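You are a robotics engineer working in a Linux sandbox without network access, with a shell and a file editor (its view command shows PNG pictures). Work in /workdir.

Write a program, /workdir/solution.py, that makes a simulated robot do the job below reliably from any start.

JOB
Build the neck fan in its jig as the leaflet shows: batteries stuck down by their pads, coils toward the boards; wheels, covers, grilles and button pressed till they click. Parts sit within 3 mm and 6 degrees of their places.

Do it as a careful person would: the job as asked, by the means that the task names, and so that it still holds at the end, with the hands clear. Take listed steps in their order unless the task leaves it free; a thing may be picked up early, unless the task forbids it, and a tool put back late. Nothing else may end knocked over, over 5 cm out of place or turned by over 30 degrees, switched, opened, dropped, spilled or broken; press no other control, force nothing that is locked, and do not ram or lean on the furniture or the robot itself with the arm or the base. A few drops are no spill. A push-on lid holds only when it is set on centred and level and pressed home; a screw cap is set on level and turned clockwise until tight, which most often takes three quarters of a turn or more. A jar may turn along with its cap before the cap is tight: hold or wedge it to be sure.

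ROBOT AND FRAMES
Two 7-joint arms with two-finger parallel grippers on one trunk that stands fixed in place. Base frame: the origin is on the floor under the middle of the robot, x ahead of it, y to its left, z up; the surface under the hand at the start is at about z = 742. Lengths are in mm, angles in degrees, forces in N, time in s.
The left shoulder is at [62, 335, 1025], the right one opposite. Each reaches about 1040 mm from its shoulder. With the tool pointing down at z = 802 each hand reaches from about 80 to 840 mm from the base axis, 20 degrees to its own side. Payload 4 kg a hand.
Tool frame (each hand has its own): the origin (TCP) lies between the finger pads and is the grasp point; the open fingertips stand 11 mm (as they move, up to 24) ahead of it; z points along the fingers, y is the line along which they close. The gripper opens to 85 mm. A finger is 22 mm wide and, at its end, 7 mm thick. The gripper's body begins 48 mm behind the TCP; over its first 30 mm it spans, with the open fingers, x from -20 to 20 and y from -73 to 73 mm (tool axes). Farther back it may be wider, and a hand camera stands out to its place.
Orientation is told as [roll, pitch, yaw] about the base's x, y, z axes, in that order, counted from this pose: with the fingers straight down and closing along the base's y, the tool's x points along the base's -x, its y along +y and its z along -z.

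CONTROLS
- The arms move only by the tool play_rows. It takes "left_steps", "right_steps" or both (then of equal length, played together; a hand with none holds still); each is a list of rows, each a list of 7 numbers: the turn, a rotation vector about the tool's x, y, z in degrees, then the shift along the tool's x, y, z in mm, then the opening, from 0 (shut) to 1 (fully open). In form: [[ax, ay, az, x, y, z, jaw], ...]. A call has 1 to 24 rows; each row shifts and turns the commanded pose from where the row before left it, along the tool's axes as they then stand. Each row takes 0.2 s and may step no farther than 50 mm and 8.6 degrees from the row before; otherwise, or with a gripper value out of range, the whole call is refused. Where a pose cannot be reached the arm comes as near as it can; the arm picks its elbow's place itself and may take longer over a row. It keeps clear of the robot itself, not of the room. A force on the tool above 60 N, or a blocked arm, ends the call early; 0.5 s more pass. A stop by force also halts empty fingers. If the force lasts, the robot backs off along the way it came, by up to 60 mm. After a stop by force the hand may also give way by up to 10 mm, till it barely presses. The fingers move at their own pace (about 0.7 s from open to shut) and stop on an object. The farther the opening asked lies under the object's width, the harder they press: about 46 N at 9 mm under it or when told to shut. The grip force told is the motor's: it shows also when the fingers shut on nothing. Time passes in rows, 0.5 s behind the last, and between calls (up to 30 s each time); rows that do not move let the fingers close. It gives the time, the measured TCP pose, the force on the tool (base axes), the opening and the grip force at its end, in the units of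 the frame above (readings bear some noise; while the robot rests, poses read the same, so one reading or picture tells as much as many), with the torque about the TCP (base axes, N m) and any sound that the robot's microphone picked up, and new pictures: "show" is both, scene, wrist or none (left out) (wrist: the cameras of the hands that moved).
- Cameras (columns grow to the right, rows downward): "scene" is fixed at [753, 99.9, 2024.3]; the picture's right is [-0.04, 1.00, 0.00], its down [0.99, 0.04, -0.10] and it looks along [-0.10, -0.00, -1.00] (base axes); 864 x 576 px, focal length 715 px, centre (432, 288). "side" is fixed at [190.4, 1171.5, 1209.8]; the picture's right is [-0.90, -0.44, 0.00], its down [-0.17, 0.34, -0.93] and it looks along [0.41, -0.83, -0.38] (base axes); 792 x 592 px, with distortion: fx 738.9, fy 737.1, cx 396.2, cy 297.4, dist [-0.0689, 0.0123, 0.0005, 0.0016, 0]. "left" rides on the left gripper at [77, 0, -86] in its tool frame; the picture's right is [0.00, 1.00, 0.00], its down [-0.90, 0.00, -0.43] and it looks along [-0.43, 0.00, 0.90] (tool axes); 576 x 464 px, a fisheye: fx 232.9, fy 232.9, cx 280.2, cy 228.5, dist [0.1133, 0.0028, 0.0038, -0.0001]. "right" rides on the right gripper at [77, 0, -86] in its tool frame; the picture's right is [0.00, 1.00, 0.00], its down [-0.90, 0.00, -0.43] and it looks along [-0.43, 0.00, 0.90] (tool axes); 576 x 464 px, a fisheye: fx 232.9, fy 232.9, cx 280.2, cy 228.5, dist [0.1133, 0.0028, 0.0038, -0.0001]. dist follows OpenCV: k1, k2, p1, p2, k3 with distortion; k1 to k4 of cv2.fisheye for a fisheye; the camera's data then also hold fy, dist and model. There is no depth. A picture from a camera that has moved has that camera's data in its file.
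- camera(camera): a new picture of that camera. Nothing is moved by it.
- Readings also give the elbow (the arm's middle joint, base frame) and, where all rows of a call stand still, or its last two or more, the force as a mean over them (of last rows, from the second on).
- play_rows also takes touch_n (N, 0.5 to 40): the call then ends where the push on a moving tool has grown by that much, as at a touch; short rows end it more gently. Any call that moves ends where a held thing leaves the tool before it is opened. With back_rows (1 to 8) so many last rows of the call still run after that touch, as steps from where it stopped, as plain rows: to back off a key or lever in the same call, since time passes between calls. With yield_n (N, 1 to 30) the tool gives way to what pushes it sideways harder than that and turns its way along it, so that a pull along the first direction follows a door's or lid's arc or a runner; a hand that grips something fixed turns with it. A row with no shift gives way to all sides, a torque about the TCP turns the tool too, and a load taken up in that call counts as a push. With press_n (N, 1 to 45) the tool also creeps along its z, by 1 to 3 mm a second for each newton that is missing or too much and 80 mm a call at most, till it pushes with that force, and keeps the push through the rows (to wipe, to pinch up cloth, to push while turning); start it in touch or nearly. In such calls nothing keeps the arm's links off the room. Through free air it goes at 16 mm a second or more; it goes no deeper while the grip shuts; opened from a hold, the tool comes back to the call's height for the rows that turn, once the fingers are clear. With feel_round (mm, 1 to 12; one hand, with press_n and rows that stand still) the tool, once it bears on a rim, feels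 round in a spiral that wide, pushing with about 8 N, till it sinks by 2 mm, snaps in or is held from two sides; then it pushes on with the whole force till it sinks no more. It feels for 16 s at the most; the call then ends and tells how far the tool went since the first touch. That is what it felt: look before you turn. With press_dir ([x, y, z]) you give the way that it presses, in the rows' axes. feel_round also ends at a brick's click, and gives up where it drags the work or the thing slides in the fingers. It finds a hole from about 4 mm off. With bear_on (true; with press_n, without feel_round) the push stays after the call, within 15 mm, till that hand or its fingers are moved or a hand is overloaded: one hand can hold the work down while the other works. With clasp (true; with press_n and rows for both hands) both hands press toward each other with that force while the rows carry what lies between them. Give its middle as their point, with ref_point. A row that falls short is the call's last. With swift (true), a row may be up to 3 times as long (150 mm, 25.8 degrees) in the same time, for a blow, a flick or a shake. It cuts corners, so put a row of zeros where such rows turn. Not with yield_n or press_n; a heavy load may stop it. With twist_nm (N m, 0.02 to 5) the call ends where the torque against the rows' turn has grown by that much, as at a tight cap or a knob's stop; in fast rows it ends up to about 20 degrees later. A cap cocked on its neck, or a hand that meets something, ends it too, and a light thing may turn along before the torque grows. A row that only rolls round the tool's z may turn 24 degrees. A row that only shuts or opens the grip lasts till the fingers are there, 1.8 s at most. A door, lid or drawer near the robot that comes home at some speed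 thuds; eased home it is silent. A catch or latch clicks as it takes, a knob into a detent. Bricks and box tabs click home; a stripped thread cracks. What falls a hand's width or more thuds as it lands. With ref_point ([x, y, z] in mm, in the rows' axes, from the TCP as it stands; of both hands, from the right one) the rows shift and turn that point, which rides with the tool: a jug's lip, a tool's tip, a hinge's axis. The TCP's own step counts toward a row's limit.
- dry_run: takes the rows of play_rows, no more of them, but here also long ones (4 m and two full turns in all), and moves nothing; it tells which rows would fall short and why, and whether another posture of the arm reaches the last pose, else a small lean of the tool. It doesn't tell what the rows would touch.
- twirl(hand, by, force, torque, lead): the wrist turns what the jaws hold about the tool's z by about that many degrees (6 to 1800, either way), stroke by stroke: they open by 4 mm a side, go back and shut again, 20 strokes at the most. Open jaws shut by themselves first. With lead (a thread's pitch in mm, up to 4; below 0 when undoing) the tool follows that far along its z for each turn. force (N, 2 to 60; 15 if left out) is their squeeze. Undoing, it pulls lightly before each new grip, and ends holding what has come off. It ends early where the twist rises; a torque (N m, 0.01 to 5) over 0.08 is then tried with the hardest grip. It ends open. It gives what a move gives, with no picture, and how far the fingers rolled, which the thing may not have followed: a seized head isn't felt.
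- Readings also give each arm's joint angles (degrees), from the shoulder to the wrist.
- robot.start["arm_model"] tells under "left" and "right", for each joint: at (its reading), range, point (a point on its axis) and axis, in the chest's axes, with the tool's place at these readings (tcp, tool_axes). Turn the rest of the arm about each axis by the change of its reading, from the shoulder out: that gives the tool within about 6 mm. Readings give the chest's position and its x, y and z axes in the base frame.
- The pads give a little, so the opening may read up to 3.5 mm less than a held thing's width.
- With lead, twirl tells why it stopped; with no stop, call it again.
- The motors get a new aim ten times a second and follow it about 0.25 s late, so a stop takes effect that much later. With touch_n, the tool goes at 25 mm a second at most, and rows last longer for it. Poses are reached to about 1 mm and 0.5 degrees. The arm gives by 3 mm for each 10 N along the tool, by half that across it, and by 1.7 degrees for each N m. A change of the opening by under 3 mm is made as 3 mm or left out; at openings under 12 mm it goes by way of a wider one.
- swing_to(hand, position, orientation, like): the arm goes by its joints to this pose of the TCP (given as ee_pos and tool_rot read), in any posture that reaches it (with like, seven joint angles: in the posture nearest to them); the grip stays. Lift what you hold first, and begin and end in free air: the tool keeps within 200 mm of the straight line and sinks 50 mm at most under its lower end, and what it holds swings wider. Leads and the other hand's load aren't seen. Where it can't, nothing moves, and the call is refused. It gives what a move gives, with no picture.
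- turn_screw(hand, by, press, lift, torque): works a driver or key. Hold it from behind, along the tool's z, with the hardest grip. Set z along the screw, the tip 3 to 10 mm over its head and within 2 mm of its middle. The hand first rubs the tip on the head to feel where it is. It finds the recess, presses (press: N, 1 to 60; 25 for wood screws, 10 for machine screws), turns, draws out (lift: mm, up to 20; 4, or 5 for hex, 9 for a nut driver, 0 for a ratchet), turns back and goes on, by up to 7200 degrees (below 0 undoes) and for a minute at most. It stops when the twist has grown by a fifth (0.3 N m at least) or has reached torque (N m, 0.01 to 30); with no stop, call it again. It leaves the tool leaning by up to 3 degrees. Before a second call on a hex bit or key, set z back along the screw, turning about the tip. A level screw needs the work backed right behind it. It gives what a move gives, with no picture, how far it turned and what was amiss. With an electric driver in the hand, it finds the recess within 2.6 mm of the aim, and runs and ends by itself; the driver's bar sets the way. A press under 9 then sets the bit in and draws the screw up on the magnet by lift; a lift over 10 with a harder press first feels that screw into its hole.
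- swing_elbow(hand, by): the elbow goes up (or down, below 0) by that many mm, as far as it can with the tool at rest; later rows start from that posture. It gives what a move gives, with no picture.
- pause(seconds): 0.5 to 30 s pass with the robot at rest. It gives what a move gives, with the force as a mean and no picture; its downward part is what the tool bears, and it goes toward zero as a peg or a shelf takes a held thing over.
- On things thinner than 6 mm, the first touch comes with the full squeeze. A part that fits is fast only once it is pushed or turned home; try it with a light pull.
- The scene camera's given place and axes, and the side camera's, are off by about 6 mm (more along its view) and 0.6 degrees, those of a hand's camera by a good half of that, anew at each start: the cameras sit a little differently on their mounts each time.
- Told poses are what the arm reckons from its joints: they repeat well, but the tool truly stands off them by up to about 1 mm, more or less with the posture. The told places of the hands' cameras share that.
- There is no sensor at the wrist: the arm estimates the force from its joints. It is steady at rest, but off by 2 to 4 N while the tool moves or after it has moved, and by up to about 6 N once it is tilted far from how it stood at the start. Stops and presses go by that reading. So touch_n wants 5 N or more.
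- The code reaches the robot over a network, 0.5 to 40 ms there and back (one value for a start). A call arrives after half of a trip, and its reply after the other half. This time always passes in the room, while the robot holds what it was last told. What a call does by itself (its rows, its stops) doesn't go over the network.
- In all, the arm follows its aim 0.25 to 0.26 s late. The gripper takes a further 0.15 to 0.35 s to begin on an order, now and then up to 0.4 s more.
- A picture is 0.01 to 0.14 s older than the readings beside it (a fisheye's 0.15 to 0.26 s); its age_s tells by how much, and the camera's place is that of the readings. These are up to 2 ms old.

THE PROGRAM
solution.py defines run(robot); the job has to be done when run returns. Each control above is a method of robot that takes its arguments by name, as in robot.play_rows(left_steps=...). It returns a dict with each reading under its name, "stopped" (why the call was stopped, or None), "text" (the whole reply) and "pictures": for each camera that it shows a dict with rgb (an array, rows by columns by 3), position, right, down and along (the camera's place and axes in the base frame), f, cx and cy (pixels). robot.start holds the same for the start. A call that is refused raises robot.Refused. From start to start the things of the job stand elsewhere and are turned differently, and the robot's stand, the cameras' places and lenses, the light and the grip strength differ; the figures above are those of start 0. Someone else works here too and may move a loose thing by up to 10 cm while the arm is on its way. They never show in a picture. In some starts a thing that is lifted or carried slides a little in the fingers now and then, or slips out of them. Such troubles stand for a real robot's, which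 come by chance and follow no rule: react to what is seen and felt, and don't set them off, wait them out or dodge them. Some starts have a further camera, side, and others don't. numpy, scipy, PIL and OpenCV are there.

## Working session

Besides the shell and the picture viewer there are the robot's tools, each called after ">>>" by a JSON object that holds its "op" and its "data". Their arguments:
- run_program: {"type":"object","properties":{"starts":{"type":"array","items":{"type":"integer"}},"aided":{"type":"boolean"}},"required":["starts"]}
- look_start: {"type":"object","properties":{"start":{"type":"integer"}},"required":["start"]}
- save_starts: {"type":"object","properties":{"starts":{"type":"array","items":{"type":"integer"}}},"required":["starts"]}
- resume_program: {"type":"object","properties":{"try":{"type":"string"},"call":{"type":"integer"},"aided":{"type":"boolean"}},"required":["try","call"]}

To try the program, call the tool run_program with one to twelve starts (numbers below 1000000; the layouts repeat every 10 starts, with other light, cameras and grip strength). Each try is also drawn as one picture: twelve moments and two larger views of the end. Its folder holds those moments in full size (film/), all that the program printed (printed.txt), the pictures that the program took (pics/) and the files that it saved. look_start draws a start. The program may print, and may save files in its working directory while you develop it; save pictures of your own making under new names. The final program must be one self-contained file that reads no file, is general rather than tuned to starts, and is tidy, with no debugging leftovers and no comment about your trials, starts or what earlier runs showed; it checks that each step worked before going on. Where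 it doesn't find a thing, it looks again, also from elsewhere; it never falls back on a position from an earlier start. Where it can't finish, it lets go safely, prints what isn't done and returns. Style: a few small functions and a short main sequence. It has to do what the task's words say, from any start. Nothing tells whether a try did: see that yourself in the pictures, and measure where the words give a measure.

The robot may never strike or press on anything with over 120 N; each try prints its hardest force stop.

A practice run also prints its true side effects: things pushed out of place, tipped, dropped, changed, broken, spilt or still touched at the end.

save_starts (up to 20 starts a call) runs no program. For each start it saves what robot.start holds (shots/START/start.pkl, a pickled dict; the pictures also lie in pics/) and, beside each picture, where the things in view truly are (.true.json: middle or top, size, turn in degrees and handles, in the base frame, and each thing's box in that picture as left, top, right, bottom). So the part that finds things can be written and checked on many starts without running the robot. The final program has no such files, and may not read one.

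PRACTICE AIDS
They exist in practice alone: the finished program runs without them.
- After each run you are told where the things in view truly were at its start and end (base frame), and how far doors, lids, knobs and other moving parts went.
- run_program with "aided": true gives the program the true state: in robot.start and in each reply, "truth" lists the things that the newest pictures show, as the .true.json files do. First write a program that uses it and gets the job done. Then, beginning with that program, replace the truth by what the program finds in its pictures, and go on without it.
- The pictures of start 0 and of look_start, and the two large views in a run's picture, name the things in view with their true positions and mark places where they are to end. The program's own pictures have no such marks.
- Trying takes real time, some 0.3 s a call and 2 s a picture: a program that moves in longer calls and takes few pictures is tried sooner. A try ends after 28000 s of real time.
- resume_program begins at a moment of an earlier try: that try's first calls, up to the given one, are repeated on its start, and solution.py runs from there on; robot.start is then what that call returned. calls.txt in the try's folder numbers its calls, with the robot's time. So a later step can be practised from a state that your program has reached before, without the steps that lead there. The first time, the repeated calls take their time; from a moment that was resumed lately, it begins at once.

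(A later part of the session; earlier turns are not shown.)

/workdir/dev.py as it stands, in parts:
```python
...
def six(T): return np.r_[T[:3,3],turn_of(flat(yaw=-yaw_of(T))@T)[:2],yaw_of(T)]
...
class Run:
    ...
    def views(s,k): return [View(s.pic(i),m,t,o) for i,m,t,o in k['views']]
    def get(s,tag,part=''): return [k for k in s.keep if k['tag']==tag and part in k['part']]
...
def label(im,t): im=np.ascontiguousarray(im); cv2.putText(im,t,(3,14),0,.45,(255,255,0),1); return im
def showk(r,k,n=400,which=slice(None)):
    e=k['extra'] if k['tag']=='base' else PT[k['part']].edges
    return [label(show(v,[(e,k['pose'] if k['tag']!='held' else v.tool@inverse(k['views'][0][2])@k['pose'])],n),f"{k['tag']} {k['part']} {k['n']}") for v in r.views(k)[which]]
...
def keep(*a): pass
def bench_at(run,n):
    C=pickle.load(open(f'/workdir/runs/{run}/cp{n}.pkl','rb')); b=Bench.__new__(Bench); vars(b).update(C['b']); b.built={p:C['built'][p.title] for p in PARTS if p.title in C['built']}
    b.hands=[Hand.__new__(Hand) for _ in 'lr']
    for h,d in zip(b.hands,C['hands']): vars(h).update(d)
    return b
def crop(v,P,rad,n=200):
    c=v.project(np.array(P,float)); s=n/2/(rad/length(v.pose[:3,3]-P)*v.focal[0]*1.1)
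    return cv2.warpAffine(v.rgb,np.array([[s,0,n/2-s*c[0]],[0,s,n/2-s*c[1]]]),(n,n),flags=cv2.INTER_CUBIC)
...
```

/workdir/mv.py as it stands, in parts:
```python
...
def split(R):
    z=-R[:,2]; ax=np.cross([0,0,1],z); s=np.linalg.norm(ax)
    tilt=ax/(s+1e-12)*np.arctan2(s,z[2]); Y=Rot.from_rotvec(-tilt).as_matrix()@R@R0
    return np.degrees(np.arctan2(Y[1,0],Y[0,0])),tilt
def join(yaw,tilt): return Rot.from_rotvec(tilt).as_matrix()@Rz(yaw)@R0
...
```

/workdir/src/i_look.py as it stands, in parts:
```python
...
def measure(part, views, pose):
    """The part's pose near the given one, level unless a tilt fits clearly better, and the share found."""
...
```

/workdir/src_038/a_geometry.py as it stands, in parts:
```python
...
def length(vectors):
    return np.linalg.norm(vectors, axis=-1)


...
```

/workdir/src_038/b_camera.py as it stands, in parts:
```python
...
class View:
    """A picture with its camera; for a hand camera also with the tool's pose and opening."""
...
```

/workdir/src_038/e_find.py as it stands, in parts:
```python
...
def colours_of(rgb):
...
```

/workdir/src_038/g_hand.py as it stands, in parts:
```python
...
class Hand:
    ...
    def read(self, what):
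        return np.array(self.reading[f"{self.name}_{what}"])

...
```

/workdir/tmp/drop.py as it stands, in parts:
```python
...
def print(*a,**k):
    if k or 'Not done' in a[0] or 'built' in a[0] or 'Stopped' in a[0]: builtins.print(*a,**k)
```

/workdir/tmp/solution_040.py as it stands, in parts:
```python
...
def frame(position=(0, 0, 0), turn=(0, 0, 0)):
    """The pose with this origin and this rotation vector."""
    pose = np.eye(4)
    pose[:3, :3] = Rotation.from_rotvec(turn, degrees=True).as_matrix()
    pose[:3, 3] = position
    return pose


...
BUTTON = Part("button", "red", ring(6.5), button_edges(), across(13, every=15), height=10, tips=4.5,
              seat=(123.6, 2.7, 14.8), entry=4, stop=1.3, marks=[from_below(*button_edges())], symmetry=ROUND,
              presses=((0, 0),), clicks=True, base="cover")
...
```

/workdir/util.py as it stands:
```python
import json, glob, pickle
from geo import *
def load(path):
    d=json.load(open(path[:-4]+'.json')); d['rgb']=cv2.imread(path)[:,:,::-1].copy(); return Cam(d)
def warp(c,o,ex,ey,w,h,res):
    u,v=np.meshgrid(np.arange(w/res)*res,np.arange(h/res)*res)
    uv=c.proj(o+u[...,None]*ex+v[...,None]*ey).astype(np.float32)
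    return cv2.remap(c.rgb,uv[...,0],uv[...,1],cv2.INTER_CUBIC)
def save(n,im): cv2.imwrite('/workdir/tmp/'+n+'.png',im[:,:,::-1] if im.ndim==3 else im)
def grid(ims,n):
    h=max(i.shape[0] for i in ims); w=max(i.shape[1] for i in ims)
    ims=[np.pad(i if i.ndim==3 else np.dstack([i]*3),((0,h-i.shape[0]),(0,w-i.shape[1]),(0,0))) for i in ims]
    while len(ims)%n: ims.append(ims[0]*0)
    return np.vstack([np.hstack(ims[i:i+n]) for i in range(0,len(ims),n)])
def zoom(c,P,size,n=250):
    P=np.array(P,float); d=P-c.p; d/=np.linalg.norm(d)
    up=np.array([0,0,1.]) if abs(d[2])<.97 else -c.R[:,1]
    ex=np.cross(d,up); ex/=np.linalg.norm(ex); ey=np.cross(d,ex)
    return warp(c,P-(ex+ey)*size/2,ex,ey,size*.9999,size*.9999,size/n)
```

```bash
cd /workdir && ls runs | tail -4 && cat brief.py && python3 brief.py 041_start87 'left board' 30 | cut -c1-200; echo; grep " seen " runs/041_start87/out.txt | awk '{print $4,$5,$6,$7,$NF}' | head -40
```

```text
040_start88
040_start89
041_start84
041_start87
import sys,re
# brief.py RUN 'part title' [max lines] [skip regex]
L=open(f'/workdir/runs/{sys.argv[1]}/out.txt').read().splitlines()
a=next(i for i,l in enumerate(L) if 'PART '+sys.argv[2] in l) if sys.argv[2] else 0
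n=int(sys.argv[3]) if len(sys.argv)>3 else 30; skip=sys.argv[4] if len(sys.argv)>4 else r'press \[|last look|coil| base |true held|SOUND'
for l in L[a+1:]:
    if 'PART' in l or n==0: break
    if re.search(skip,l): continue
    l=re.sub(r'\s+',' ',l).replace('[ ','[').replace('.0,',',').replace('.0)',')').replace('-0. ','0 ').replace(' 0. ',' 0 ')
    if ' ways ' in l: w=eval(l.split('ways')[1]); l=l.split('ways')[0]+'ways '+str(w[0])+str(sorted({x[0]//15:x for x in sorted(w,key=lambda x:x[2])}.values(),key=lambda x:-x[2])[:3])
    print(re.sub(r' \d+s\]',']',l)[:170]); n-=1
[981] spots left board [(0.58, 522, 422, 749), (0.28, 744, 20, 749), (0.17, 592, -74, 749), (0.15, 712, -28, 749)]
[990] spots left board [(0.46, 523, 422, 749), (0, 555, 350, 749), (0, 500, 432, 749), (0, 580, 350, 749)]
[990] seen left board left [522.42 422.27 0.58 0 0 100.8 ] 0.66
[990] grasp left turn -360 pitch 0 cost 3.13 3.23 [11.74 473.08 778.06 0 0 -0.94]
[998] grip 5.5 38.6 [-0.38 -0.21 -0.22 -0.2 -0.1 0.14] [-0.2 -2.2 1.9]
[1003] held [0.42 -0.19 0 0 -0.02 -0.4 0 0.1 ] 0.39
[1007] lower [0 0] [0.96 -0.46 0.36] [-0.2 0 2.9]
[1018] spots left board [(0.26, 675, 90, 773), (0.25, 674, 90, 761), (0.18, 673, 90, 749), (0.18, 676, 90, 785)]
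[1018] seen left board left [674.43 89.59 22.51 0 0 1.12] 0.54
[1028] ways (0, 0.48, 112)[(0, 0.48, 112)]
[1028] any way [674.48 89.58 22.13 0.2 -0.24 1.06] tilt 0.32 0.48
[1032] spots left board [(0.29, 744, 20, 749), (0.18, 672, 90, 749), (0.18, 592, -74, 749), (0.16, 714, 72, 749)]
[1042] spots left board [(0.05, 699, 72, 749), (0.05, 697, -38, 749), (0.05, 701, 70, 761), (0.04, 702, -35, 761)]
[1042] seen left board left [746.27 26.01 8.12 0 0 90.92] 0.08
[1045] ways (15, 0.1, -106)[(145, 0.09, -70), (107, 0.04, -76), (131, 0.09, -82)]
[1045] any way [743.57 21.68 10.94 -12.07 -144.65 -169.32] tilt 145.16 0.09
[1055] spots left board [(0.24, 674, 90, 761), (0.23, 674, 90, 773), (0.17, 674, 89, 749), (0.17, 675, 89, 785)]
[1055] seen left board left [674.42 89.61 22.61 0 0 1.07] 0.54
[1065] ways (0, 0.48, 116)[(0, 0.48, 116)]
[1065] any way [674.46 89.57 22.2 0.27 -0.2 1.04] tilt 0.34 0.48
[1078] spots left board [(0.08, 646, -75, 785), (0.08, 656, -72, 795), (0.08, 646, -77, 773), (0.07, 650, -78, 761)]
[1078] seen left board right [622.96 -57.93 18.19 0 0 1.16] 0.21
[1090] ways (15, 0.16, -172)[(129, 0.25, -57), (135, 0.21, -69), (151, 0.21, -69)]
[1090] any way [624.49 -58.25 32.75 -76.6 103.27 -151.01] tilt 128.58 0.25
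[1103] spots left board [(0.02, 570, 50, 749), (0.02, 677, 90, 795), (0.01, 573, 53, 761), (0.01, 569, 118, 795)]
[1103] seen left board left [618.12 90.99 17.68 0 0. 0.96] 0.14
[1115] ways (9, 0.08, -209)[(93, 0.21, -37), (110, 0.19, -51), (122, 0.15, -69)]
[1115] any way [605.91 83.3 59.84 2.58 92.99 92.65] tilt 93.02 0.21
[1117] spots left board [(0.28, 742, 20, 749), (0.18, 672, 90, 749), (0.17, 714, 70, 749), (0.17, 592, -74, 749)]
[1127] spots left board [(0.05, 701, 72, 749), (0.05, 701, 70, 761), (0.05, 698, -38, 749), (0.05, 705, 67, 773)]

right battery right [ 1.0
right battery right [ 1.0
right shell right [ 0.99
right shell right [555.79 0.99
left shell left [ 0.98
left shell left [417.02 0.96
left shell right [ 1.0
left shell right [ 1.0
left shell right [552.12 0.99
right motor right [ 0.94
right motor right [441.49 0.99
right motor right [555.53 0.85
left motor left [492.75 0.84
left motor left [551.88 0.72
right wheel left [419.06 0.71
right wheel right [419.09 0.9
right wheel right [555.48 1.0
right wheel right [555.36 1.0
left wheel left [727.89 0.72
left wheel left [552. 0.66
left wheel left [552.12 0.6
left wheel left [551.78 0.61
left wheel left [552.07 0.57
left wheel left [222.66 0.02
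left wheel left [552.15 0.58
left wheel left [552.02 0.6
left wheel right [552.29 1.0
right window plate right 0.99
right window plate right 0.98
left window plate left 0.99
left window plate left 1.0
left window plate left 0.89
right battery right [ 1.0
right battery right [440.55 0.99
right battery left [440.22 1.0
right battery left [621.03 0.95
right battery left [621.01 0.94
left battery right [ 1.0
left battery left [ 1.0
left battery left [616.98 0.93
```

```bash
cd /workdir && python3 brief.py 041_start84 'left motor' 50 | cut -c1-200; grep -n "keep(" src/*.py
```

```text
[239] spots left motor [(0.74, 718, 536, 749), (0.52, 664, -398, 749), (0.41, 538, -126, 749), (0.38, 550, 102, 749)]
[248] seen left motor left [717.24 533.41 -0.2 0 0 0 ] 0.92
[248] grasp left turn 345 pitch 0 cost 0.32 1.57 [17.2 687.99 776.43 0 0 -2.2 ]
[251] TROUBLE it is no longer where it was
[260] spots left motor [(0.94, 772, 562, 749), (0, 784, 466, 749), (0, 653, 468, 749), (0, 708, 570, 749)]
[260] seen left motor left [770.5 562.31 0.32 0 0 0 ] 0.88
[260] grasp left turn 345 pitch 8 cost 0.31 10.61 [18.11 747.07 778.25 -0.43 -7.99 -3.11]
[268] grip 13.9 46.5 [-0.24 -0.31 0.3 0.1 0 0 ] [2.1 -2.9 -0.7]
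[271] STOP stopped in row 4 (left hand): the held thing left the tool; the commanded pose is now the measured one
[271] TROUBLE it slipped out of the fingers
[281] spots left motor [(0.96, 615, 140, 785), (0.68, 615, 145, 773), (0.68, 615, 135, 795), (0.2, 615, 150, 761)]
[281] seen left motor left [615.58 156.72 0.35 10.34 -2.85 0 ] 0.95
[281] grasp left turn None pitch 0 cost 44.67 46.17 [-17.82 582.17 776.31 10.71 0.45 -87.18]
[292] grip 13.9 46.8 [0.04 -0.41 -0.61 0.37 -0.38 0.3 ] [2.8 -2.6 -2.7]
[294] STOP stopped in row 12 (left hand): the held thing left the tool; the commanded pose is now the measured one
[294] TROUBLE it slipped out of the fingers
[304] spots left motor [(0.19, 551, -4, 749), (0.16, 550, -3, 761), (0.12, 544, 85, 795), (0.11, 549, -1, 773)]
[304] seen left motor left [550.28 -3.95 3.21 0 0 0 ] 0.36
[307] spots left motor [(0.5, 664, -400, 749), (0.39, 550, 102, 749), (0.37, 538, -126, 749), (0.36, 850, 162, 749)]
[316] spots left motor [(0.37, 665, -399, 749), (0.06, 614, -340, 749), (0.04, 649, -347, 749), (0.02, 695, -360, 749)]
[316] seen left motor right [659.39 -401.42 3.22 -19.06 36.76 -6.26] 0.53
[325] spots left motor [(0.06, 552, 108, 795), (0.06, 551, 101, 749), (0.06, 608, 85, 773), (0.06, 604, 79, 761)]
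[325] seen left motor right [546.95 102.66 2.58 0 0. 0 ] 0.19
[339] spots left motor [(0.1, 718, -70, 795), (0.07, 743, -66, 761), (0.07, 778, -28, 795), (0.06, 751, -59, 795)]
[339] seen left motor right [775.91 -30.87 9.92 0 0 0 ] 0.13
[348] spots left motor [(0.36, 665, -399, 749), (0.07, 630, -333, 749), (0.02, 694, -360, 749), (0.01, 647, -352, 749)]
[348] seen left motor right [668.85 -398.34 2.6 9.1 -37.52 1.58] 0.55
[350] spots left motor [(0.55, 664, -398, 749), (0.41, 538, -126, 749), (0.4, 550, 102, 749), (0.38, 850, 160, 749)]
[359] spots left motor [(0.36, 664, -399, 749), (0.06, 614, -339, 749), (0.04, 633, -355, 749), (0.04, 651, -337, 749)]
[359] seen left motor right [668.53 -397.44 2.16 19.89 -31.9 -5.39] 0.52
[368] spots left motor [(0.47, 580, -88, 761), (0.27, 578, -90, 773), (0.22, 581, -86, 749), (0.19, 576, -92, 785)]
[368] seen left motor right [535.26 -126.49 8.57 0 0 0. ] 0.18
[377] spots left motor [(0.07, 552, 107, 795), (0.06, 551, 106, 785), (0.06, 606, 79, 761), (0.06, 551, 106, 773)]
[377] seen left motor right [546.75 102.48 2.44 0 0. 0 ] 0.18
[382] spots left motor [(0.38, 874, 372, 749), (0.33, 788, 460, 749), (0.06, 864, 440, 749), (0.06, 876, 418, 749)]
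[391] spots left motor [(0.41, 874, 372, 749), (0.05, 875, 412, 749), (0.02, 864, 435, 749), (0.01, 810, 307, 749)]
[391] seen left motor left [873.28 371.53 3.77 0 0 0 ] 0.35
[394] spots left motor [(0.39, 874, 372, 749), (0.34, 786, 461, 749), (0.24, 851, 160, 749), (0.21, 792, 86, 749)]
[403] spots left motor [(0.42, 873, 373, 749), (0.05, 873, 420, 749), (0, 809, 307, 749), (0, 884, 397, 749)]
[403] seen left motor left [872.92 371.95 4.46 0 0 0 ] 0.34
[406] spots left motor [(0.03, 284, 418, 749), (0.03, 284, 500, 749), (0.02, 678, 342, 749), (0.02, 287, 536, 749)]
[409] spots left motor [(0.3, 498, 224, 749), (0.15, 545, 69, 749), (0.05, 479, 207, 749), (0.05, 269, 124, 749)]
[418] spots left motor [(0.4, 498, 222, 749), (0, 512, 243, 749), (0, 472, 221, 749), (0, 520, 210, 749)]
[418] seen left motor left [497.75 222.36 1.33 0 0 0 ] 0.68
[421] spots left motor [(0.41, 604, -44, 749), (0.3, 550, 103, 749), (0.27, 538, -126, 749), (0.26, 550, -4, 749)]
[430] spots left motor [(0.3, 577, -92, 749), (0.25, 579, -89, 761), (0.23, 603, -44, 749), (0.22, 550, -2, 749)]
[430] seen left motor left [554.38 -4.03 5.43 2.75 -29.65 0.47] 0.49
[433] spots left motor [(0.19, 554, 108, 749), (0.18, 605, -42, 749), (0.17, 542, -122, 749), (0.17, 550, -34, 749)]
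[442] spots left motor [(0.08, 553, 105, 795), (0.07, 551, 102, 749), (0.07, 608, 85, 785), (0.07, 612, 83, 773)]
[442] seen left motor left [550.92 106.83 5.17 0 0. 0 ] 0.2
src/i_look.py:146:    keep('seen', part, views, pose, guess)  #dbg
src/i_look.py:155:        keep('any', part, views, pose, guess)  #dbg
src/k_work.py:14:    keep('pre', part, [view], pose)  #dbg
src/k_work.py:87:    keep('held', part, [view], view.tool @ held(x, squeeze + x[6]), inverse(grasp.grip))  #dbg
src/k_work.py:102:        keep('base', part, views, pose, base.edges)  #dbg
```

```bash
cd /workdir && python3 - <<'EOF'
from dev import *
r=Run('041_start84')
P=np.array([543,72,767.])
ims=[]
for k in r.get('seen','left motor'):
    if k['n'] in (304,325,442):
        t=min([t for t in r.pics[k['views'][0][0]]['truth'] if 'motor' in t['name']],key=lambda t:length(t['centre']-P)); print(k['n'],t['centre'],t['tilt'],t['yaw'])
        ims+=[label(crop(v,P,25,220),str(k['n'])) for v in r.views(k)]
r=Run('041_start87')
k=[k for k in r.get('seen','left board') if k['n']==1018][0]
ims+=[cv2.resize(i,(220,220)) for i in showk(r,k,220)]
big=[cv2.resize(r.views(k)[0].rgb,(440,354)), cv2.resize(r.views(r.get('seen','left wheel')[0])[0].rgb,(440,354)), cv2.resize(r.views(r.get('seen','right board')[-1])[0].rgb,(440,354))]
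save('a',np.vstack([grid(ims,6),np.hstack(big)]))
EOF
```

```text
304 [543.0, 72.0, 767.0] 142 69.0
325 [543.0, 72.0, 767.0] 142 69.0
442 [543.0, 72.0, 767.0] 142 69.0
```

View /workdir/tmp/a.png

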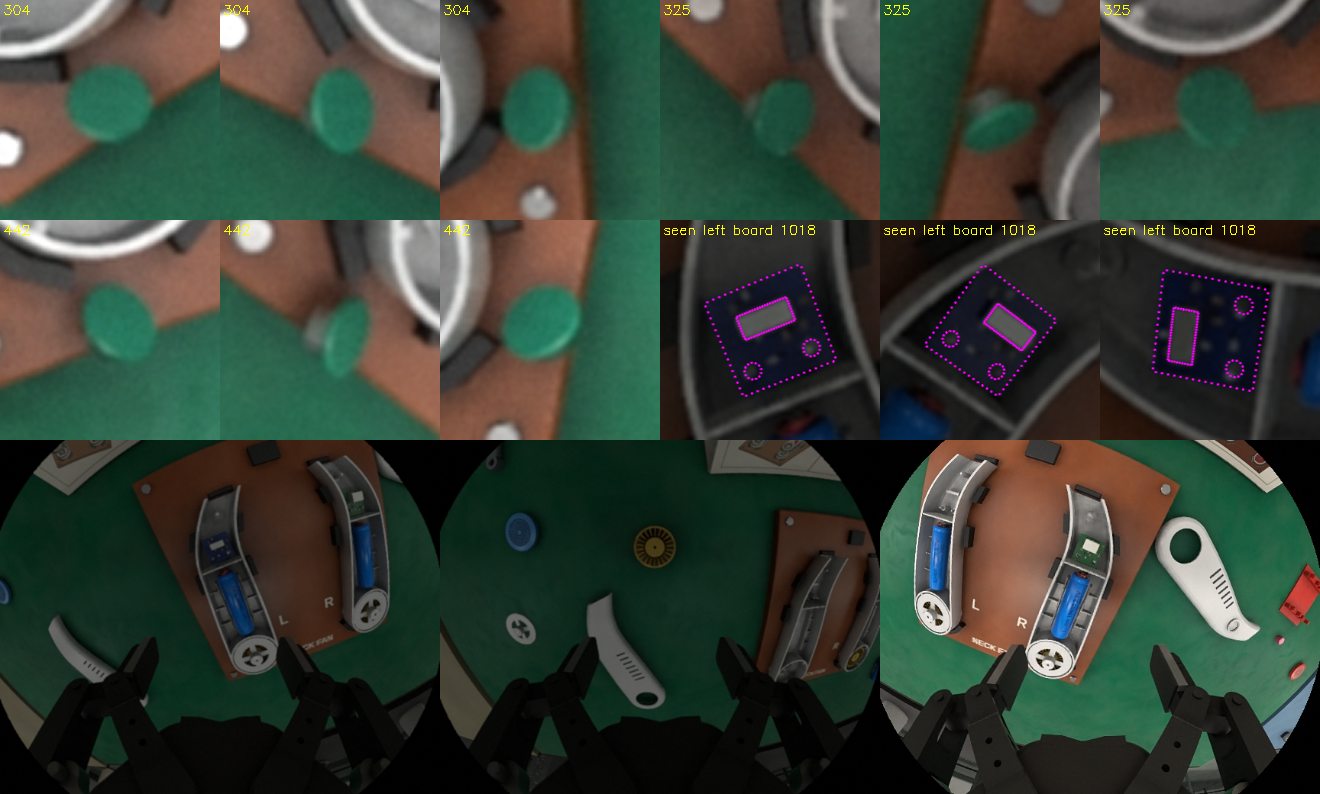

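```bash
cd /workdir && python3 - <<'EOF'
from dev import *
R=[]
for d in sorted(glob.glob('runs/03[568]_*')+glob.glob('runs/040_*')):
    for cam in ('left','right','scene'):
        F=sorted(glob.glob(f'{d}/pics/*_{cam}.png'))[1::6][:14]; a=[]
        for f in F:
            im=cv2.imread(f)[:,:,::-1]; h,s,v=cv2.split(cv2.cvtColor(im.astype(np.float32),cv2.COLOR_RGB2HSV)); m=(h>95)&(h<182)&(s>.26)&(s*v>14)
            g=im[...,1].astype(np.float32); n=(g-cv2.GaussianBlur(g,(0,0),1.5))[cv2.erode(np.uint8(m),np.ones((7,7)))>0]
            a.append((np.median(v[m]),np.percentile(v,80),1.48*np.median(abs(n))))
        a=np.array(a); R.append((d[-2:],cam,*np.median(a,0),a[:,0].min(),a[:,0].max(),a[:,1].min(),a[:,1].max()))
for cams in (('left','right'),('scene',)):
    S=sorted([r for r in R if r[1] in cams],key=lambda r:r[2]); print(cams,'mat pct',np.percentile([r[2] for r in S],[5,10,25,50,75,90]),'p80',np.percentile([r[3] for r in S],[5,10,25,50,75,90]),'noise',np.percentile([r[4] for r in S],[5,50,90,100]))
    for r in S[:5]+S[-2:]: print('  ',r[:2],np.array(r[2:]))
EOF
```

```text
('left', 'right') mat pct [ 97.12 103.   107.   112.75 119.   124.  ] p80 [110.92 114.95 121.   126.75 132.62 140.  ] noise [0.73 1.22 2.05 2.33]
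   ('87', 'left') [41.5  51.5   0.68 40.   47.   44.   66.  ]
   ('78', 'left') [ 85.    97.5    0.81  77.    91.    84.   109.  ]
   ('84', 'right') [ 89.5 113.5   1.4  83.   98.   89.  133. ]
   ('59', 'left') [ 90.    97.5    0.72  79.    95.    88.   115.  ]
   ('73', 'left') [ 97.5  111.     1.44  90.   109.   100.   149.  ]
   ('76', 'left') [144.5  157.5    0.82 133.   160.   141.   181.  ]
   ('50', 'right') [182.   199.     2.33 153.   191.   183.   246.  ]
('scene',) mat pct [ 99.   105.7  110.5  116.   122.   125.15] p80 [131.8  145.3  161.62 165.5  174.25 183.2 ] noise [0.87 1.35 2.14 2.26]
   ('62', 'scene') [ 98.   146.     1.78  97.    98.   146.   148.  ]
   ('54', 'scene') [ 99.   110.5    1.15  98.   100.   110.   112.  ]
   ('66', 'scene') [ 99.   162.     1.07  96.   100.   159.   162.  ]
   ('86', 'scene') [103.   165.     1.83 100.   104.   163.   165.  ]
   ('83', 'scene') [106.   154.     1.12 102.   107.   151.   154.  ]
   ('68', 'scene') [134.   185.     1.02 132.   134.   185.   187.  ]
   ('87', 'scene') [138.5 175.    1.8 138.  139.  172.  178. ]
```

```bash
cd /workdir && python3 - <<'EOF'
from dev import *
def pics(run):
    F=sorted([f for f in glob.glob(f'runs/{run}/pics/*.png')],key=lambda f:int(f.split('/')[-1].split('_')[0]))
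    for f in F:
        n=int(f.split('/')[-1].split('_')[0])
        if n<880: continue
        try: d=json.load(open(f[:-4]+'.json'))
        except: continue
        if d.get('model')!='fisheye': continue
        d['rgb']=cv2.imread(f)[:,:,::-1].copy(); yield n,View(d)
ims=[]
for n,v in pics('040_start84'):
    c=colours_of(v.rgb); hsv=cv2.cvtColor(v.rgb.astype(np.float32),cv2.COLOR_RGB2HSV)
    m=np.uint8(c['red']&((hsv[...,0]>330)|(hsv[...,0]<4))&(hsv[...,2]>50)); m=cv2.morphologyEx(m,cv2.MORPH_OPEN,np.ones((3,3)))
    k,l,st,ce=cv2.connectedComponentsWithStats(m); C=[i for i in range(1,k) if 120<st[i,4]<1200]
    if not C: continue
    i=min(C,key=lambda i:length(ce[i]-(280,250))); p=ce[i]
    if length(p-(280,230))>170: continue
    s=110/64; ims.append(label(cv2.warpAffine(v.rgb,np.array([[s,0,55-s*p[0]],[0,s,55-s*p[1]]]),(110,110),flags=cv2.INTER_CUBIC),str(n)))
print(len(ims)); save('a',grid(ims[:120],12))
EOF
```

```text
84
```

View /workdir/tmp/a.png

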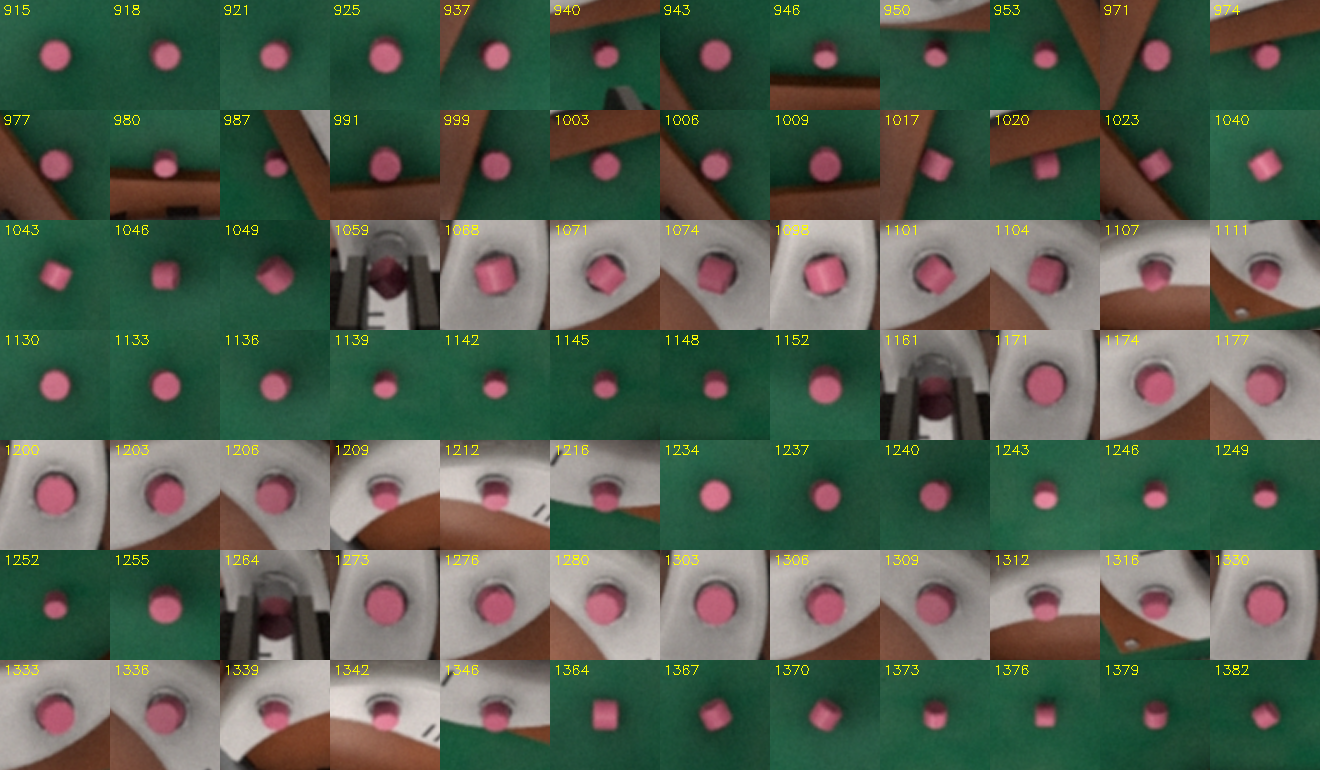

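```bash
cd /workdir && python3 - <<'EOF'
from dev import *
run='040_start84'
C=[l.split() for l in open(f'runs/{run}/calls.txt')]
F=sorted([f for f in glob.glob(f'runs/{run}/pics/*.png') if '/000_' not in f],key=lambda f:int(f.split('/')[-1].split('_')[0]))
cam=[c for c in C if c[3]=='camera']; print(len(cam),len(F))
M={int(c[0]):f for c,f in zip(cam,F)}
out=[];last=None
for c in C:
    n=int(c[0]); 
    if n in M: pn=int(M[n].split('/')[-1].split('_')[0])
    if n>5 and (920<pn<1050 or 1210<pn<1237 or 1312<pn<1333 or 1342<pn<1366):
        if n in M:
            d=json.load(open(M[n][:-4]+'.json')); R=np.array([d['right'],d['down'],d['along']]).T@np.array([[0,1,0],[-.9,0,-.43],[-.43,0,.9]])
            out.append(f"\n{n} pic {pn} tcp {(d['position']-R@[77,0,-86]).round()} yaw {np.degrees(np.arctan2(R[1,0],R[0,0])):.0f} t={c[1]}:")
        else: out.append(f"{c[3][:2]}{float(c[1])-last:.1f}")
    last=float(c[1])
print(' '.join(out))
print(C[0],max(len(c) for c in C))
ims=[]
for pn in (953,971,991,1009,1017,1023):
    f=[f for f in F if f.split('/')[-1].startswith(f'{pn}_')][0]; ims.append(label(cv2.resize(cv2.imread(f)[40:400,100:460,::-1],(440,440)),str(pn)))
save('a',grid(ims,3))
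EOF
```

```text
281 281

864 pic 921 tcp [ 367. -300.  856.] yaw -49 t=1450.3: pl6.5 pl0.7 pa1.0 
868 pic 925 tcp [ 424. -295.  814.] yaw 90 t=1458.6: pl1.2 pl0.7 pl1.0 pl1.5 pl1.5 pl0.7 pl1.4 pl4.4 pl0.8 pl1.9 pa1.0 
880 pic 937 tcp [ 638. -118.  855.] yaw 20 t=1474.8: pl2.9 pa1.0 
883 pic 940 tcp [ 637. -118.  854.] yaw 75 t=1478.8: pl4.3 pa1.0 
886 pic 943 tcp [ 639. -119.  855.] yaw -35 t=1484.2: pl3.6 pa1.0 
889 pic 946 tcp [ 701. -248.  842.] yaw -90 t=1488.8: pl5.4 pl1.3 pa1.0 
893 pic 950 tcp [699. -86. 843.] yaw 90 t=1496.5: pl3.2 pa1.0 
896 pic 953 tcp [ 628. -133.  843.] yaw 154 t=1500.7: pl10.9 pl3.6 sw1.3 
900 pic 958 tcp [ 798.  -41. 1814.] yaw 164 t=1516.5: pl6.1 pl1.7 pl1.2 pl0.8 pl1.5 pl1.3 pl1.1 pl1.4 pl1.7 pl0.7 pl3.5 pa1.1 
913 pic 971 tcp [ 601. -147.  854.] yaw 19 t=1538.6: pl2.9 pa1.1 
916 pic 974 tcp [ 599. -148.  855.] yaw 73 t=1542.6: pl4.3 pa1.1 
919 pic 977 tcp [ 601. -148.  854.] yaw -36 t=1548.0: pl3.6 pa1.0 
922 pic 980 tcp [ 684. -234.  843.] yaw -90 t=1552.7: pl5.3 pl1.3 pa1.1 
926 pic 984 tcp [682. -72. 842.] yaw 90 t=1560.4: pl3.1 pa1.1 
929 pic 987 tcp [ 609. -121.  843.] yaw 156 t=1564.6: pl12.0 pl4.4 pa1.0 
933 pic 991 tcp [ 684. -152.  815.] yaw -98 t=1582.0: pl2.0 pl0.8 pl1.5 pl1.1 pl1.6 pl4.7 pa1.0 
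941 pic 999 tcp [ 626. -169.  854.] yaw 16 t=1594.8: pl2.9 pa1.0 
944 pic 1003 tcp [ 625. -169.  854.] yaw 71 t=1598.8: pl4.3 pa1.0 
947 pic 1006 tcp [ 627. -169.  854.] yaw -39 t=1604.2: pl4.5 pa1.1 
950 pic 1009 tcp [ 682. -153.  815.] yaw -98 t=1609.8: pl1.2 pl0.8 pl1.5 pl1.1 pl1.4 pl4.7 pa1.0 
958 pic 1017 tcp [ 623. -171.  852.] yaw 15 t=1621.5: pl3.0 pa1.0 
961 pic 1020 tcp [ 623. -170.  855.] yaw 71 t=1625.5: pl4.4 pa1.0 
964 pic 1023 tcp [ 624. -171.  855.] yaw -39 t=1631.0: pl6.0 
966 pic 1025 tcp [ 798.  -41. 1814.] yaw 164 t=1637.0: pl5.9 pl1.1 pl1.2 pl0.8 pl1.5 pl1.1 pl1.2 pl1.3 pl4.3 pl2.3 pl1.1 pl1.4 pl3.1 pa1.0 
981 pic 1040 tcp [425. -47. 855.] yaw 38 t=1664.3: pl3.0 pa1.0 
984 pic 1043 tcp [424. -48. 854.] yaw 92 t=1668.3: pl4.4 pa1.0 
987 pic 1046 tcp [426. -47. 855.] yaw -17 t=1673.7: pl4.5 pa1.0 
990 pic 1049 tcp [471. -11. 813.] yaw 30 t=1679.3: pl1.2 pl0.7 pl1.0 pl1.5 pl1.1 pl0.8 pl1.3 pl3.9 pa1.0 
1151 pic 1212 tcp [ 736. -166.  843.] yaw -66 t=1938.2: pl5.3 pl1.3 pa1.1 
1155 pic 1216 tcp [667. -21. 842.] yaw 114 t=1945.9: pl10.8 pl2.6 
1158 pic 1219 tcp [ 798.  -41. 1814.] yaw 164 t=1959.3: pl6.8 pl2.1 pl1.2 pl0.8 pl1.5 pl1.5 pl0.9 pl1.4 pl4.7 pl2.3 pl1.1 pl1.4 pl4.3 pa1.0 
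1173 pic 1234 tcp [425. -47. 854.] yaw 38 t=1990.4: pl2.9 pa1.0 
1254 pic 1316 tcp [626. -67. 842.] yaw 160 t=2118.7: pl10.4 pl3.7 
1257 pic 1319 tcp [ 798.  -41. 1814.] yaw 164 t=2132.8: pl6.1 pl2.6 pl1.2 pl0.7 pl1.5 pl1.2 pl0.7 pl1.2 pl4.3 pa1.1 
1268 pic 1330 tcp [ 646. -112.  855.] yaw 20 t=2153.4: pl2.9 pa1.1 
1284 pic 1346 tcp [665. -20. 843.] yaw 115 t=2180.3: pl11.3 pl2.5 
1287 pic 1349 tcp [ 798.  -41. 1814.] yaw 164 t=2194.1: pl6.9 pl1.8 pl1.3 pl0.7 pl1.5 pl1.4 pl0.7 pl1.3 pl5.2 pl2.4 pl1.1 pl1.5 pl4.3 pa1.0 
1302 pic 1364 tcp [424. -47. 855.] yaw 38 t=2225.3: pl2.9 pa1.0
['1', '8.0', 's', 'swing_to'] 4
```

View /workdir/tmp/a.png

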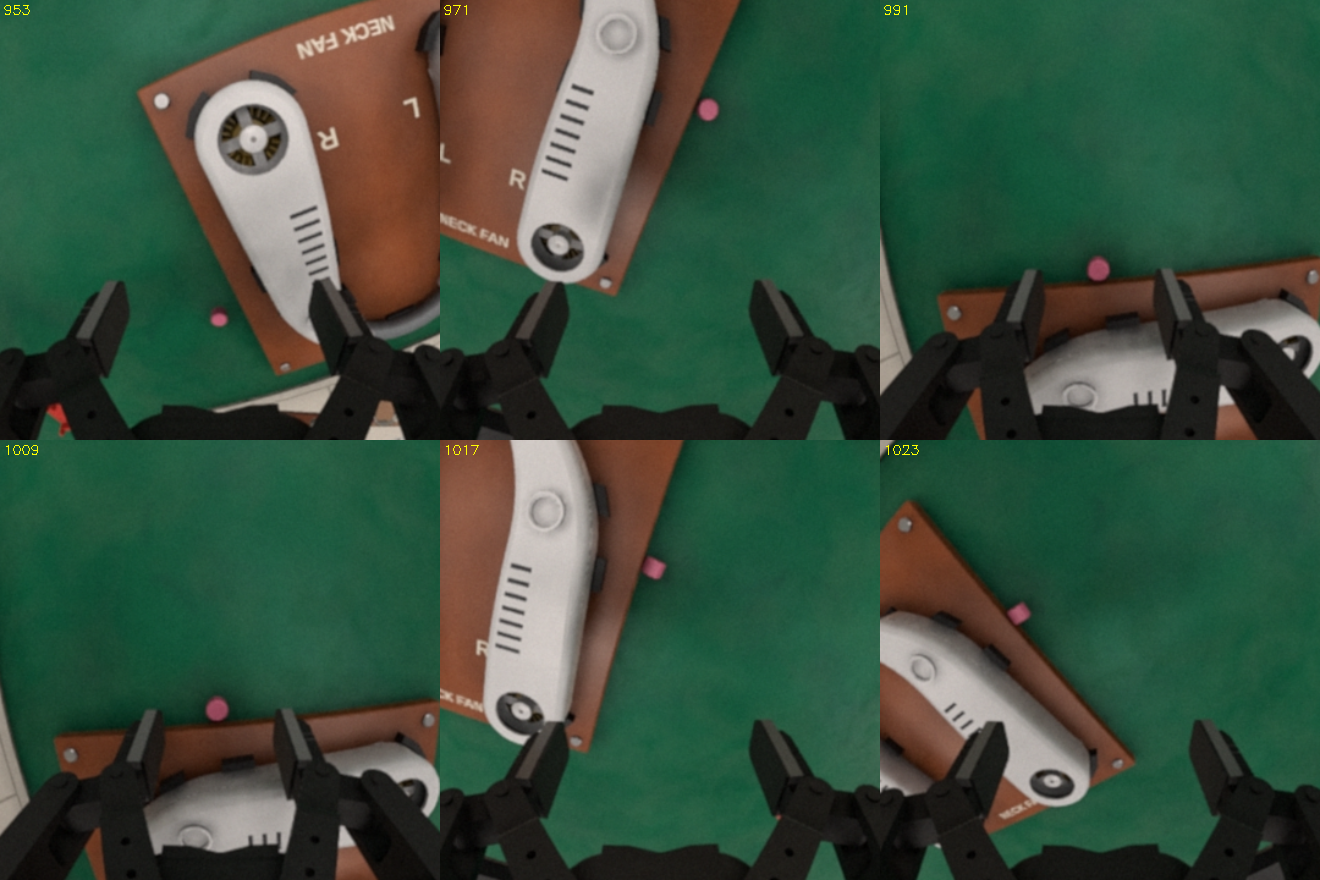

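```bash
cd /workdir && python3 - <<'EOF'
import glob
run='040_start84'
C=[l.split() for l in open(f'runs/{run}/calls.txt')]
F=sorted([f for f in glob.glob(f'runs/{run}/pics/*.png') if '/000_' not in f],key=lambda f:int(f.split('/')[-1].split('_')[0]))
cam=[c for c in C if c[3]=='camera']
print([(c[0],f.split('/')[-1][:4]) for c,f in zip(cam,F) if f.split('/')[-1][:4] in('1171','1177','1200','1273','1280','1303')])
EOF
cat > solution.py <<'EOF'
def run(robot):
    r = robot.camera(camera="right")
    for t in r["truth"]:
        if "button" in t["name"] or "right" in t["name"] or "control" in t["name"]:
            print(t["name"], t["centre"], t["yaw"], t["tilt"], t.get("foot_top_z"))
    print(len(r["truth"]))
EOF
```

```text
[('1110', '1171'), ('1116', '1177'), ('1139', '1200'), ('1212', '1273'), ('1218', '1280'), ('1241', '1303')]
```

>>> {"op": "resume_program", "data": {"try": "040_start84", "call": 1151, "aided": true}}

```text
start 84: the program ran to its end; ended at 1938 s after 1 calls; force stops 1, the hardest at 60 N; side effects: none; picture: runs/042_start84/film.png
truly, at the start (base frame, mm): left bare shell middle [693.0, 178.0, 760.0], turned -105.0 degrees; blower motor middle [718.0, 533.0, 756.0], turned 18.0 degrees; window plate middle [498.0, 222.0, 754.0], turned -76.0 degrees; padded battery middle [549.0, -388.0, 759.0], turned 94.0 degrees; charging board middle [849.0, 156.0, 754.0], turned -44.0 degrees; right bare shell middle [447.0, -157.0, 760.0], turned -42.0 degrees; blower motor middle [612.0, -443.0, 756.0], turned 6.0 degrees; window plate middle [630.0, -333.0, 754.0], turned -86.0 degrees; padded battery middle [701.0, -329.0, 759.0], turned -101.0 degrees; control board middle [659.0, -402.0, 754.0], turned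 -71.0 degrees; neck band middle [844.0, 429.0, 755.0], turned -46.0 degrees; blower wheel middle [371.0, 201.0, 755.0], turned 24.0 degrees; left shell cover middle [752.0, 292.0, 756.0], turned -97.0 degrees; blue intake grille middle [642.0, 422.0, 753.0], turned -158.0 degrees; blower wheel middle [517.0, -494.0, 755.0], turned 31.0 degrees; right shell cover middle [695.0, -200.0, 758.0], turned 62.0 degrees
truly, at the end (base frame, mm): left bare shell middle [656.0, 52.0, 772.0], turned -93.0 degrees; blower motor middle [587.0, 62.0, 770.0], turned 0.0 degrees; window plate middle [586.0, 61.0, 785.0], turned -92.0 degrees; padded battery middle [645.0, -92.0, 773.0], turned -3.0 degrees; charging board middle [711.0, 52.0, 776.0], turned -93.0 degrees; right bare shell middle [648.0, -87.0, 772.0], turned -93.0 degrees; blower motor middle [578.0, -89.0, 770.0], turned 18.0 degrees; window plate middle [578.0, -89.0, 785.0], turned -93.0 degrees; padded battery middle [654.0, 58.0, 773.0], turned -3.0 degrees; control board middle [703.0, -93.0, 776.0], turned -92.0 degrees; neck band middle [754.0, -23.0, 773.0], turned -93.0 degrees; blower wheel middle [587.0, 62.0, 773.0], turned -38.0 degrees; left shell cover middle [656.0, 52.0, 787.0], turned -93.0 degrees; blue intake grille middle [642.0, 422.0, 753.0], turned -158.0 degrees; blower wheel middle [578.0, -89.0, 773.0], turned 40.0 degrees; right shell cover middle [648.0, -87.0, 788.0], turned -93.0 degrees
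right bare shell [648.0, -87.0, 772.0] -93.0 0 [761.0, 783.0]
control board [703.0, -93.0, 776.0] -92.0 0 [771.0, 781.0]
right shell cover [648.0, -87.0, 788.0] -93.0 0 [779.0, 797.0]
16
```

```bash
cd /workdir && cp tmp/solution_040.py solution.py; grep -l "button" runs/0[23]*/out.txt | while read f; do n=$(sed -n '/PART right button/,/PART right grille/p' $f | grep -c " grasp "); [ $n -gt 1 ] && echo $f $n; done; grep -n "press \[\|'  press" src/k_work.py
```

```text
runs/024_start14/out.txt 2
runs/025_start21/out.txt 4
runs/025_start23/out.txt 2
runs/028_start26/out.txt 4
runs/028_start30/out.txt 3
runs/029_start27/out.txt 5
runs/029_start29/out.txt 2
runs/031_start33/out.txt 6
runs/033_start47/out.txt 3
runs/035_start59/out.txt 2
runs/036_start69/out.txt 2
runs/038_start79/out.txt 2
192:            log('  press', (hand.pose - top)[:3, 3], hand.read("ft_force") - idle)  #dbg
```

```bash
cd /workdir && python3 - <<'EOF'
from dev import *
for run in ('028_start26','029_start27','031_start33','033_start47'):
    r=Run(run); o=[]; last=None
    for p in r.pics:
        for t in p.get('truth') or []:
            if 'button' in t['name'] and (t['centre'],t['tilt'])!=last: last=(t['centre'],t['tilt']); o.append(f"{p['n']}:{[int(x) for x in t['centre']]} t{t['tilt']}")
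    print(run,' '.join(o))
    L=open(f'runs/{run}/out.txt').read().split('PART right button')[1].split('PART')[0].splitlines()
    print('   ',' | '.join(l.split()[0]+' '+('P' if ' press ' in l else 'snap' if 'snap' in l else ' '.join(l.split()[2:8])) for i,l in enumerate(L) if ' grasp ' in l or 'snap' in l or (' press ' in l and ' press ' not in L[i-1])))
EOF
cat > solution.py <<'EOF'
def run(robot):
    def tell():
        r = robot.camera(camera="right")
        print(len(r["truth"]), [(t["centre"], t["yaw"], t["tilt"], t.get("foot_top_z")) for t in r["truth"] if "button" in t["name"]])
    for k in range(4):
        robot.play_rows(right_steps=[[0, 5, 0, 2, 0, -2, 1]] * 2 + [[0] * 6 + [1]] * 2); tell()
    robot.play_rows(right_steps=[[0, -5, 0, -2, 0, 0, 1]] * 8)
    for k in range(4):
        robot.play_rows(right_steps=[[0, 0, -8, -5, 0, 0, 1]] * 3 + [[0] * 6 + [1]] * 2); tell()
EOF
```

```text
028_start26 
    [1350 grasp left turn -330 pitch 16.0 | [1392 P | [1429 grasp left turn None pitch 137.82 | [1458 grasp left turn None pitch 138.89 | [1495 grasp left turn -300 pitch 0.0 | [1525 P | [1529 snap | [1529 P
029_start27 
    [1285 grasp right turn 0 pitch 0 | [1330 grasp right turn -15 pitch 0 | [1359 P | [1371 P | [1396 grasp right turn None pitch 138.7 | [1432 grasp right turn None pitch -38.63 | [1458 grasp right turn -330 pitch 0 | [1488 P | [1491 snap | [1491 P
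031_start33 
    [960 grasp right turn -15 pitch 0 | [999 grasp right turn None pitch 0 | [1022 grasp right turn -75 pitch 0 | [1051 P | [1083 grasp right turn None pitch -47.6 | [1114 grasp right turn None pitch 55.97 | [1140 grasp right turn -255 pitch 0 | [1169 P | [1175 snap | [1175 P
033_start47 
    [971 grasp right turn 0 pitch 0 | [1003 grasp right turn None pitch -39.51 | [1031 grasp right turn -300 pitch 0 | [1064 P | [1068 snap | [1068 P
```

>>> {"op": "resume_program", "data": {"try": "040_start84", "call": 1151, "aided": true}}

```text
start 84: the program ran to its end; ended at 1952 s after 17 calls; force stops 0; side effects: none; picture: runs/043_start84/film.png
truly, at the start (base frame, mm): left bare shell middle [693.0, 178.0, 760.0], turned -105.0 degrees; blower motor middle [718.0, 533.0, 756.0], turned 18.0 degrees; window plate middle [498.0, 222.0, 754.0], turned -76.0 degrees; padded battery middle [549.0, -388.0, 759.0], turned 94.0 degrees; charging board middle [849.0, 156.0, 754.0], turned -44.0 degrees; right bare shell middle [447.0, -157.0, 760.0], turned -42.0 degrees; blower motor middle [612.0, -443.0, 756.0], turned 6.0 degrees; window plate middle [630.0, -333.0, 754.0], turned -86.0 degrees; padded battery middle [701.0, -329.0, 759.0], turned -101.0 degrees; control board middle [659.0, -402.0, 754.0], turned -71.0 degrees; neck band middle [844.0, 429.0, 755.0], turned -46.0 degrees; blower wheel middle [371.0, 201.0, 755.0], turned 24.0 degrees; left shell cover middle [752.0, 292.0, 756.0], turned -97.0 degrees; blue intake grille middle [642.0, 422.0, 753.0], turned -158.0 degrees; blower wheel middle [517.0, -494.0, 755.0], turned 31.0 degrees; right shell cover middle [695.0, -200.0, 758.0], turned 62.0 degrees
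truly, at the end (base frame, mm): left bare shell middle [656.0, 52.0, 772.0], turned -93.0 degrees; window plate middle [586.0, 61.0, 785.0], turned -92.0 degrees; right bare shell middle [648.0, -87.0, 772.0], turned -93.0 degrees; window plate middle [578.0, -89.0, 785.0], turned -93.0 degrees; neck band middle [754.0, -23.0, 773.0], turned -93.0 degrees; blower wheel middle [587.0, 62.0, 773.0], turned -38.0 degrees; left shell cover middle [656.0, 52.0, 787.0], turned -93.0 degrees; blue intake grille middle [642.0, 422.0, 753.0], turned -158.0 degrees; blower wheel middle [578.0, -89.0, 773.0], turned 40.0 degrees; right shell cover middle [648.0, -87.0, 788.0], turned -93.0 degrees; red intake grille middle [493.0, -360.0, 753.0], turned 60.0 degrees; button cap middle [702.0, -93.0, 799.0], turned 150.0 degrees; leaflet middle [931.0, -114.0, 882.0], turned -93.0 degrees; battery rest middle [773.0, -415.0, 759.0], turned -93.0 degrees
14 [([702.0, -93.0, 799.0], 150.0, 180, [794.0, 805.0])]
14 [([702.0, -93.0, 799.0], 150.0, 180, [794.0, 805.0])]
14 [([702.0, -93.0, 799.0], 150.0, 180, [794.0, 805.0])]
14 [([702.0, -93.0, 799.0], 150.0, 180, [794.0, 805.0])]
14 [([702.0, -93.0, 799.0], 150.0, 180, [794.0, 805.0])]
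14 [([702.0, -93.0, 799.0], 150.0, 180, [794.0, 805.0])]
14 [([702.0, -93.0, 799.0], 150.0, 180, [794.0, 805.0])]
14 [([702.0, -93.0, 799.0], 150.0, 180, [794.0, 805.0])]
```

```bash
cd /workdir && cp tmp/solution_040.py solution.py; python3 - <<'EOF'
from dev import *
import os,re,collections
cnt=collections.Counter(); runs=0
for f in glob.glob('runs/0[2-4]*/printed.txt'):
    s=open(f).read(); runs+='built' in s or 'Not done' in s
    for m in re.findall(r'(?:right |left )?([a-z ]+): it slipped',s): cnt[m]+=1
print(runs,cnt)
for d in sorted(glob.glob('runs/0[1-4]*')):
    if not os.path.exists(d+'/keep.pkl') or not os.path.exists(d+'/printed.txt') or 'motor: it slipped' not in open(d+'/printed.txt').read(): continue
    P=pickle.load(open(d+'/keep.pkl','rb'))['pics']
    print(d[5:],open(d+'/printed.txt').read().count('motor: it slipped'),sorted({t['tilt'] for p in P for t in p.get('truth') or [] if 'motor' in t['name'] and t['tilt']>6}),end=' | ')
print()
S=[float(l.split()[-1]) for f in glob.glob('runs/03[3-8]*/out.txt') for l in open(f) if 'seen right button' in l]
print('button shares',np.sort(S)[:30],len(S))
b=bench_at('041_start84',1); h=b.hands[1]
def view(run,n,h):
    f=glob.glob(f'runs/{run}/pics/{n}_*.png')[0]; d=json.load(open(f[:-4]+'.json')); d['rgb']=cv2.imread(f)[:,:,::-1].copy(); return View(d,h.mount)
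for ns,P in (((1040,1043,1046),(471,-11,b.height)),((1017,1020,1023),(681,-154,b.height)),((1068,1071,1074),(702,-93,794)),((1364,1367,1370),(471,-11,b.height)),((1130,1133,1136),(471,-11,b.height))):
    p,s=measure(BUTTON,[view('040_start84',n,h) for n in ns],frame(P)); print(ns[0],six(p),s)
EOF
sed -n '/^def inspect/,/^def guesses/p' src/i_look.py | grep -n dbg
```

```text
89 Counter({'shell': 17, 'grille': 16, 'window plate': 10, 'board': 9, 'cover': 8, 'motor': 7, 'button': 7, 'neck band': 6, 'battery': 5, 'wheel': 5})
021_start16 1 [] | 033_start32 1 [] | 033_start40 1 [] | 036_start63 1 [] | 041_start84 2 [142] | 
button shares [0.88 0.89 0.93 0.93 0.93 0.94 0.94 0.94 0.94 0.94 0.94 0.95 0.95 0.95 0.95 0.95 0.95 0.96 0.96 0.97 0.97 0.97 0.97 0.97 0.97 0.97 0.97 0.97 0.97 0.97] 131
1040 [470.86 -11.91 750.53  -0.    -0.    -0.  ] 0.8850574712643678
1017 [ 683.89 -154.03  752.31  -15.9     4.1    -0.67] 0.9474562827187764
1068 [701.81 -93.64 794.61 -11.41  -3.33   0.54] 0.7298850574712644
1364 [468.88  -9.68 750.29   0.    -0.     0.  ] 0.9310344827586207
1130 [469.83  -7.9  749.71  -0.    -0.     0.  ] 1.0
13:    log('  seen', part.title, hand.name, six(pose) - [0, 0, bench.height, 0, 0, 0], share)  #dbg
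14:    keep('seen', part, views, pose, guess)  #dbg
22:        log('  any way', six(pose) - [0, 0, bench.height, 0, 0, 0], 'tilt', tilt_of(pose), share)  #dbg
23:        keep('any', part, views, pose, guess)  #dbg
```

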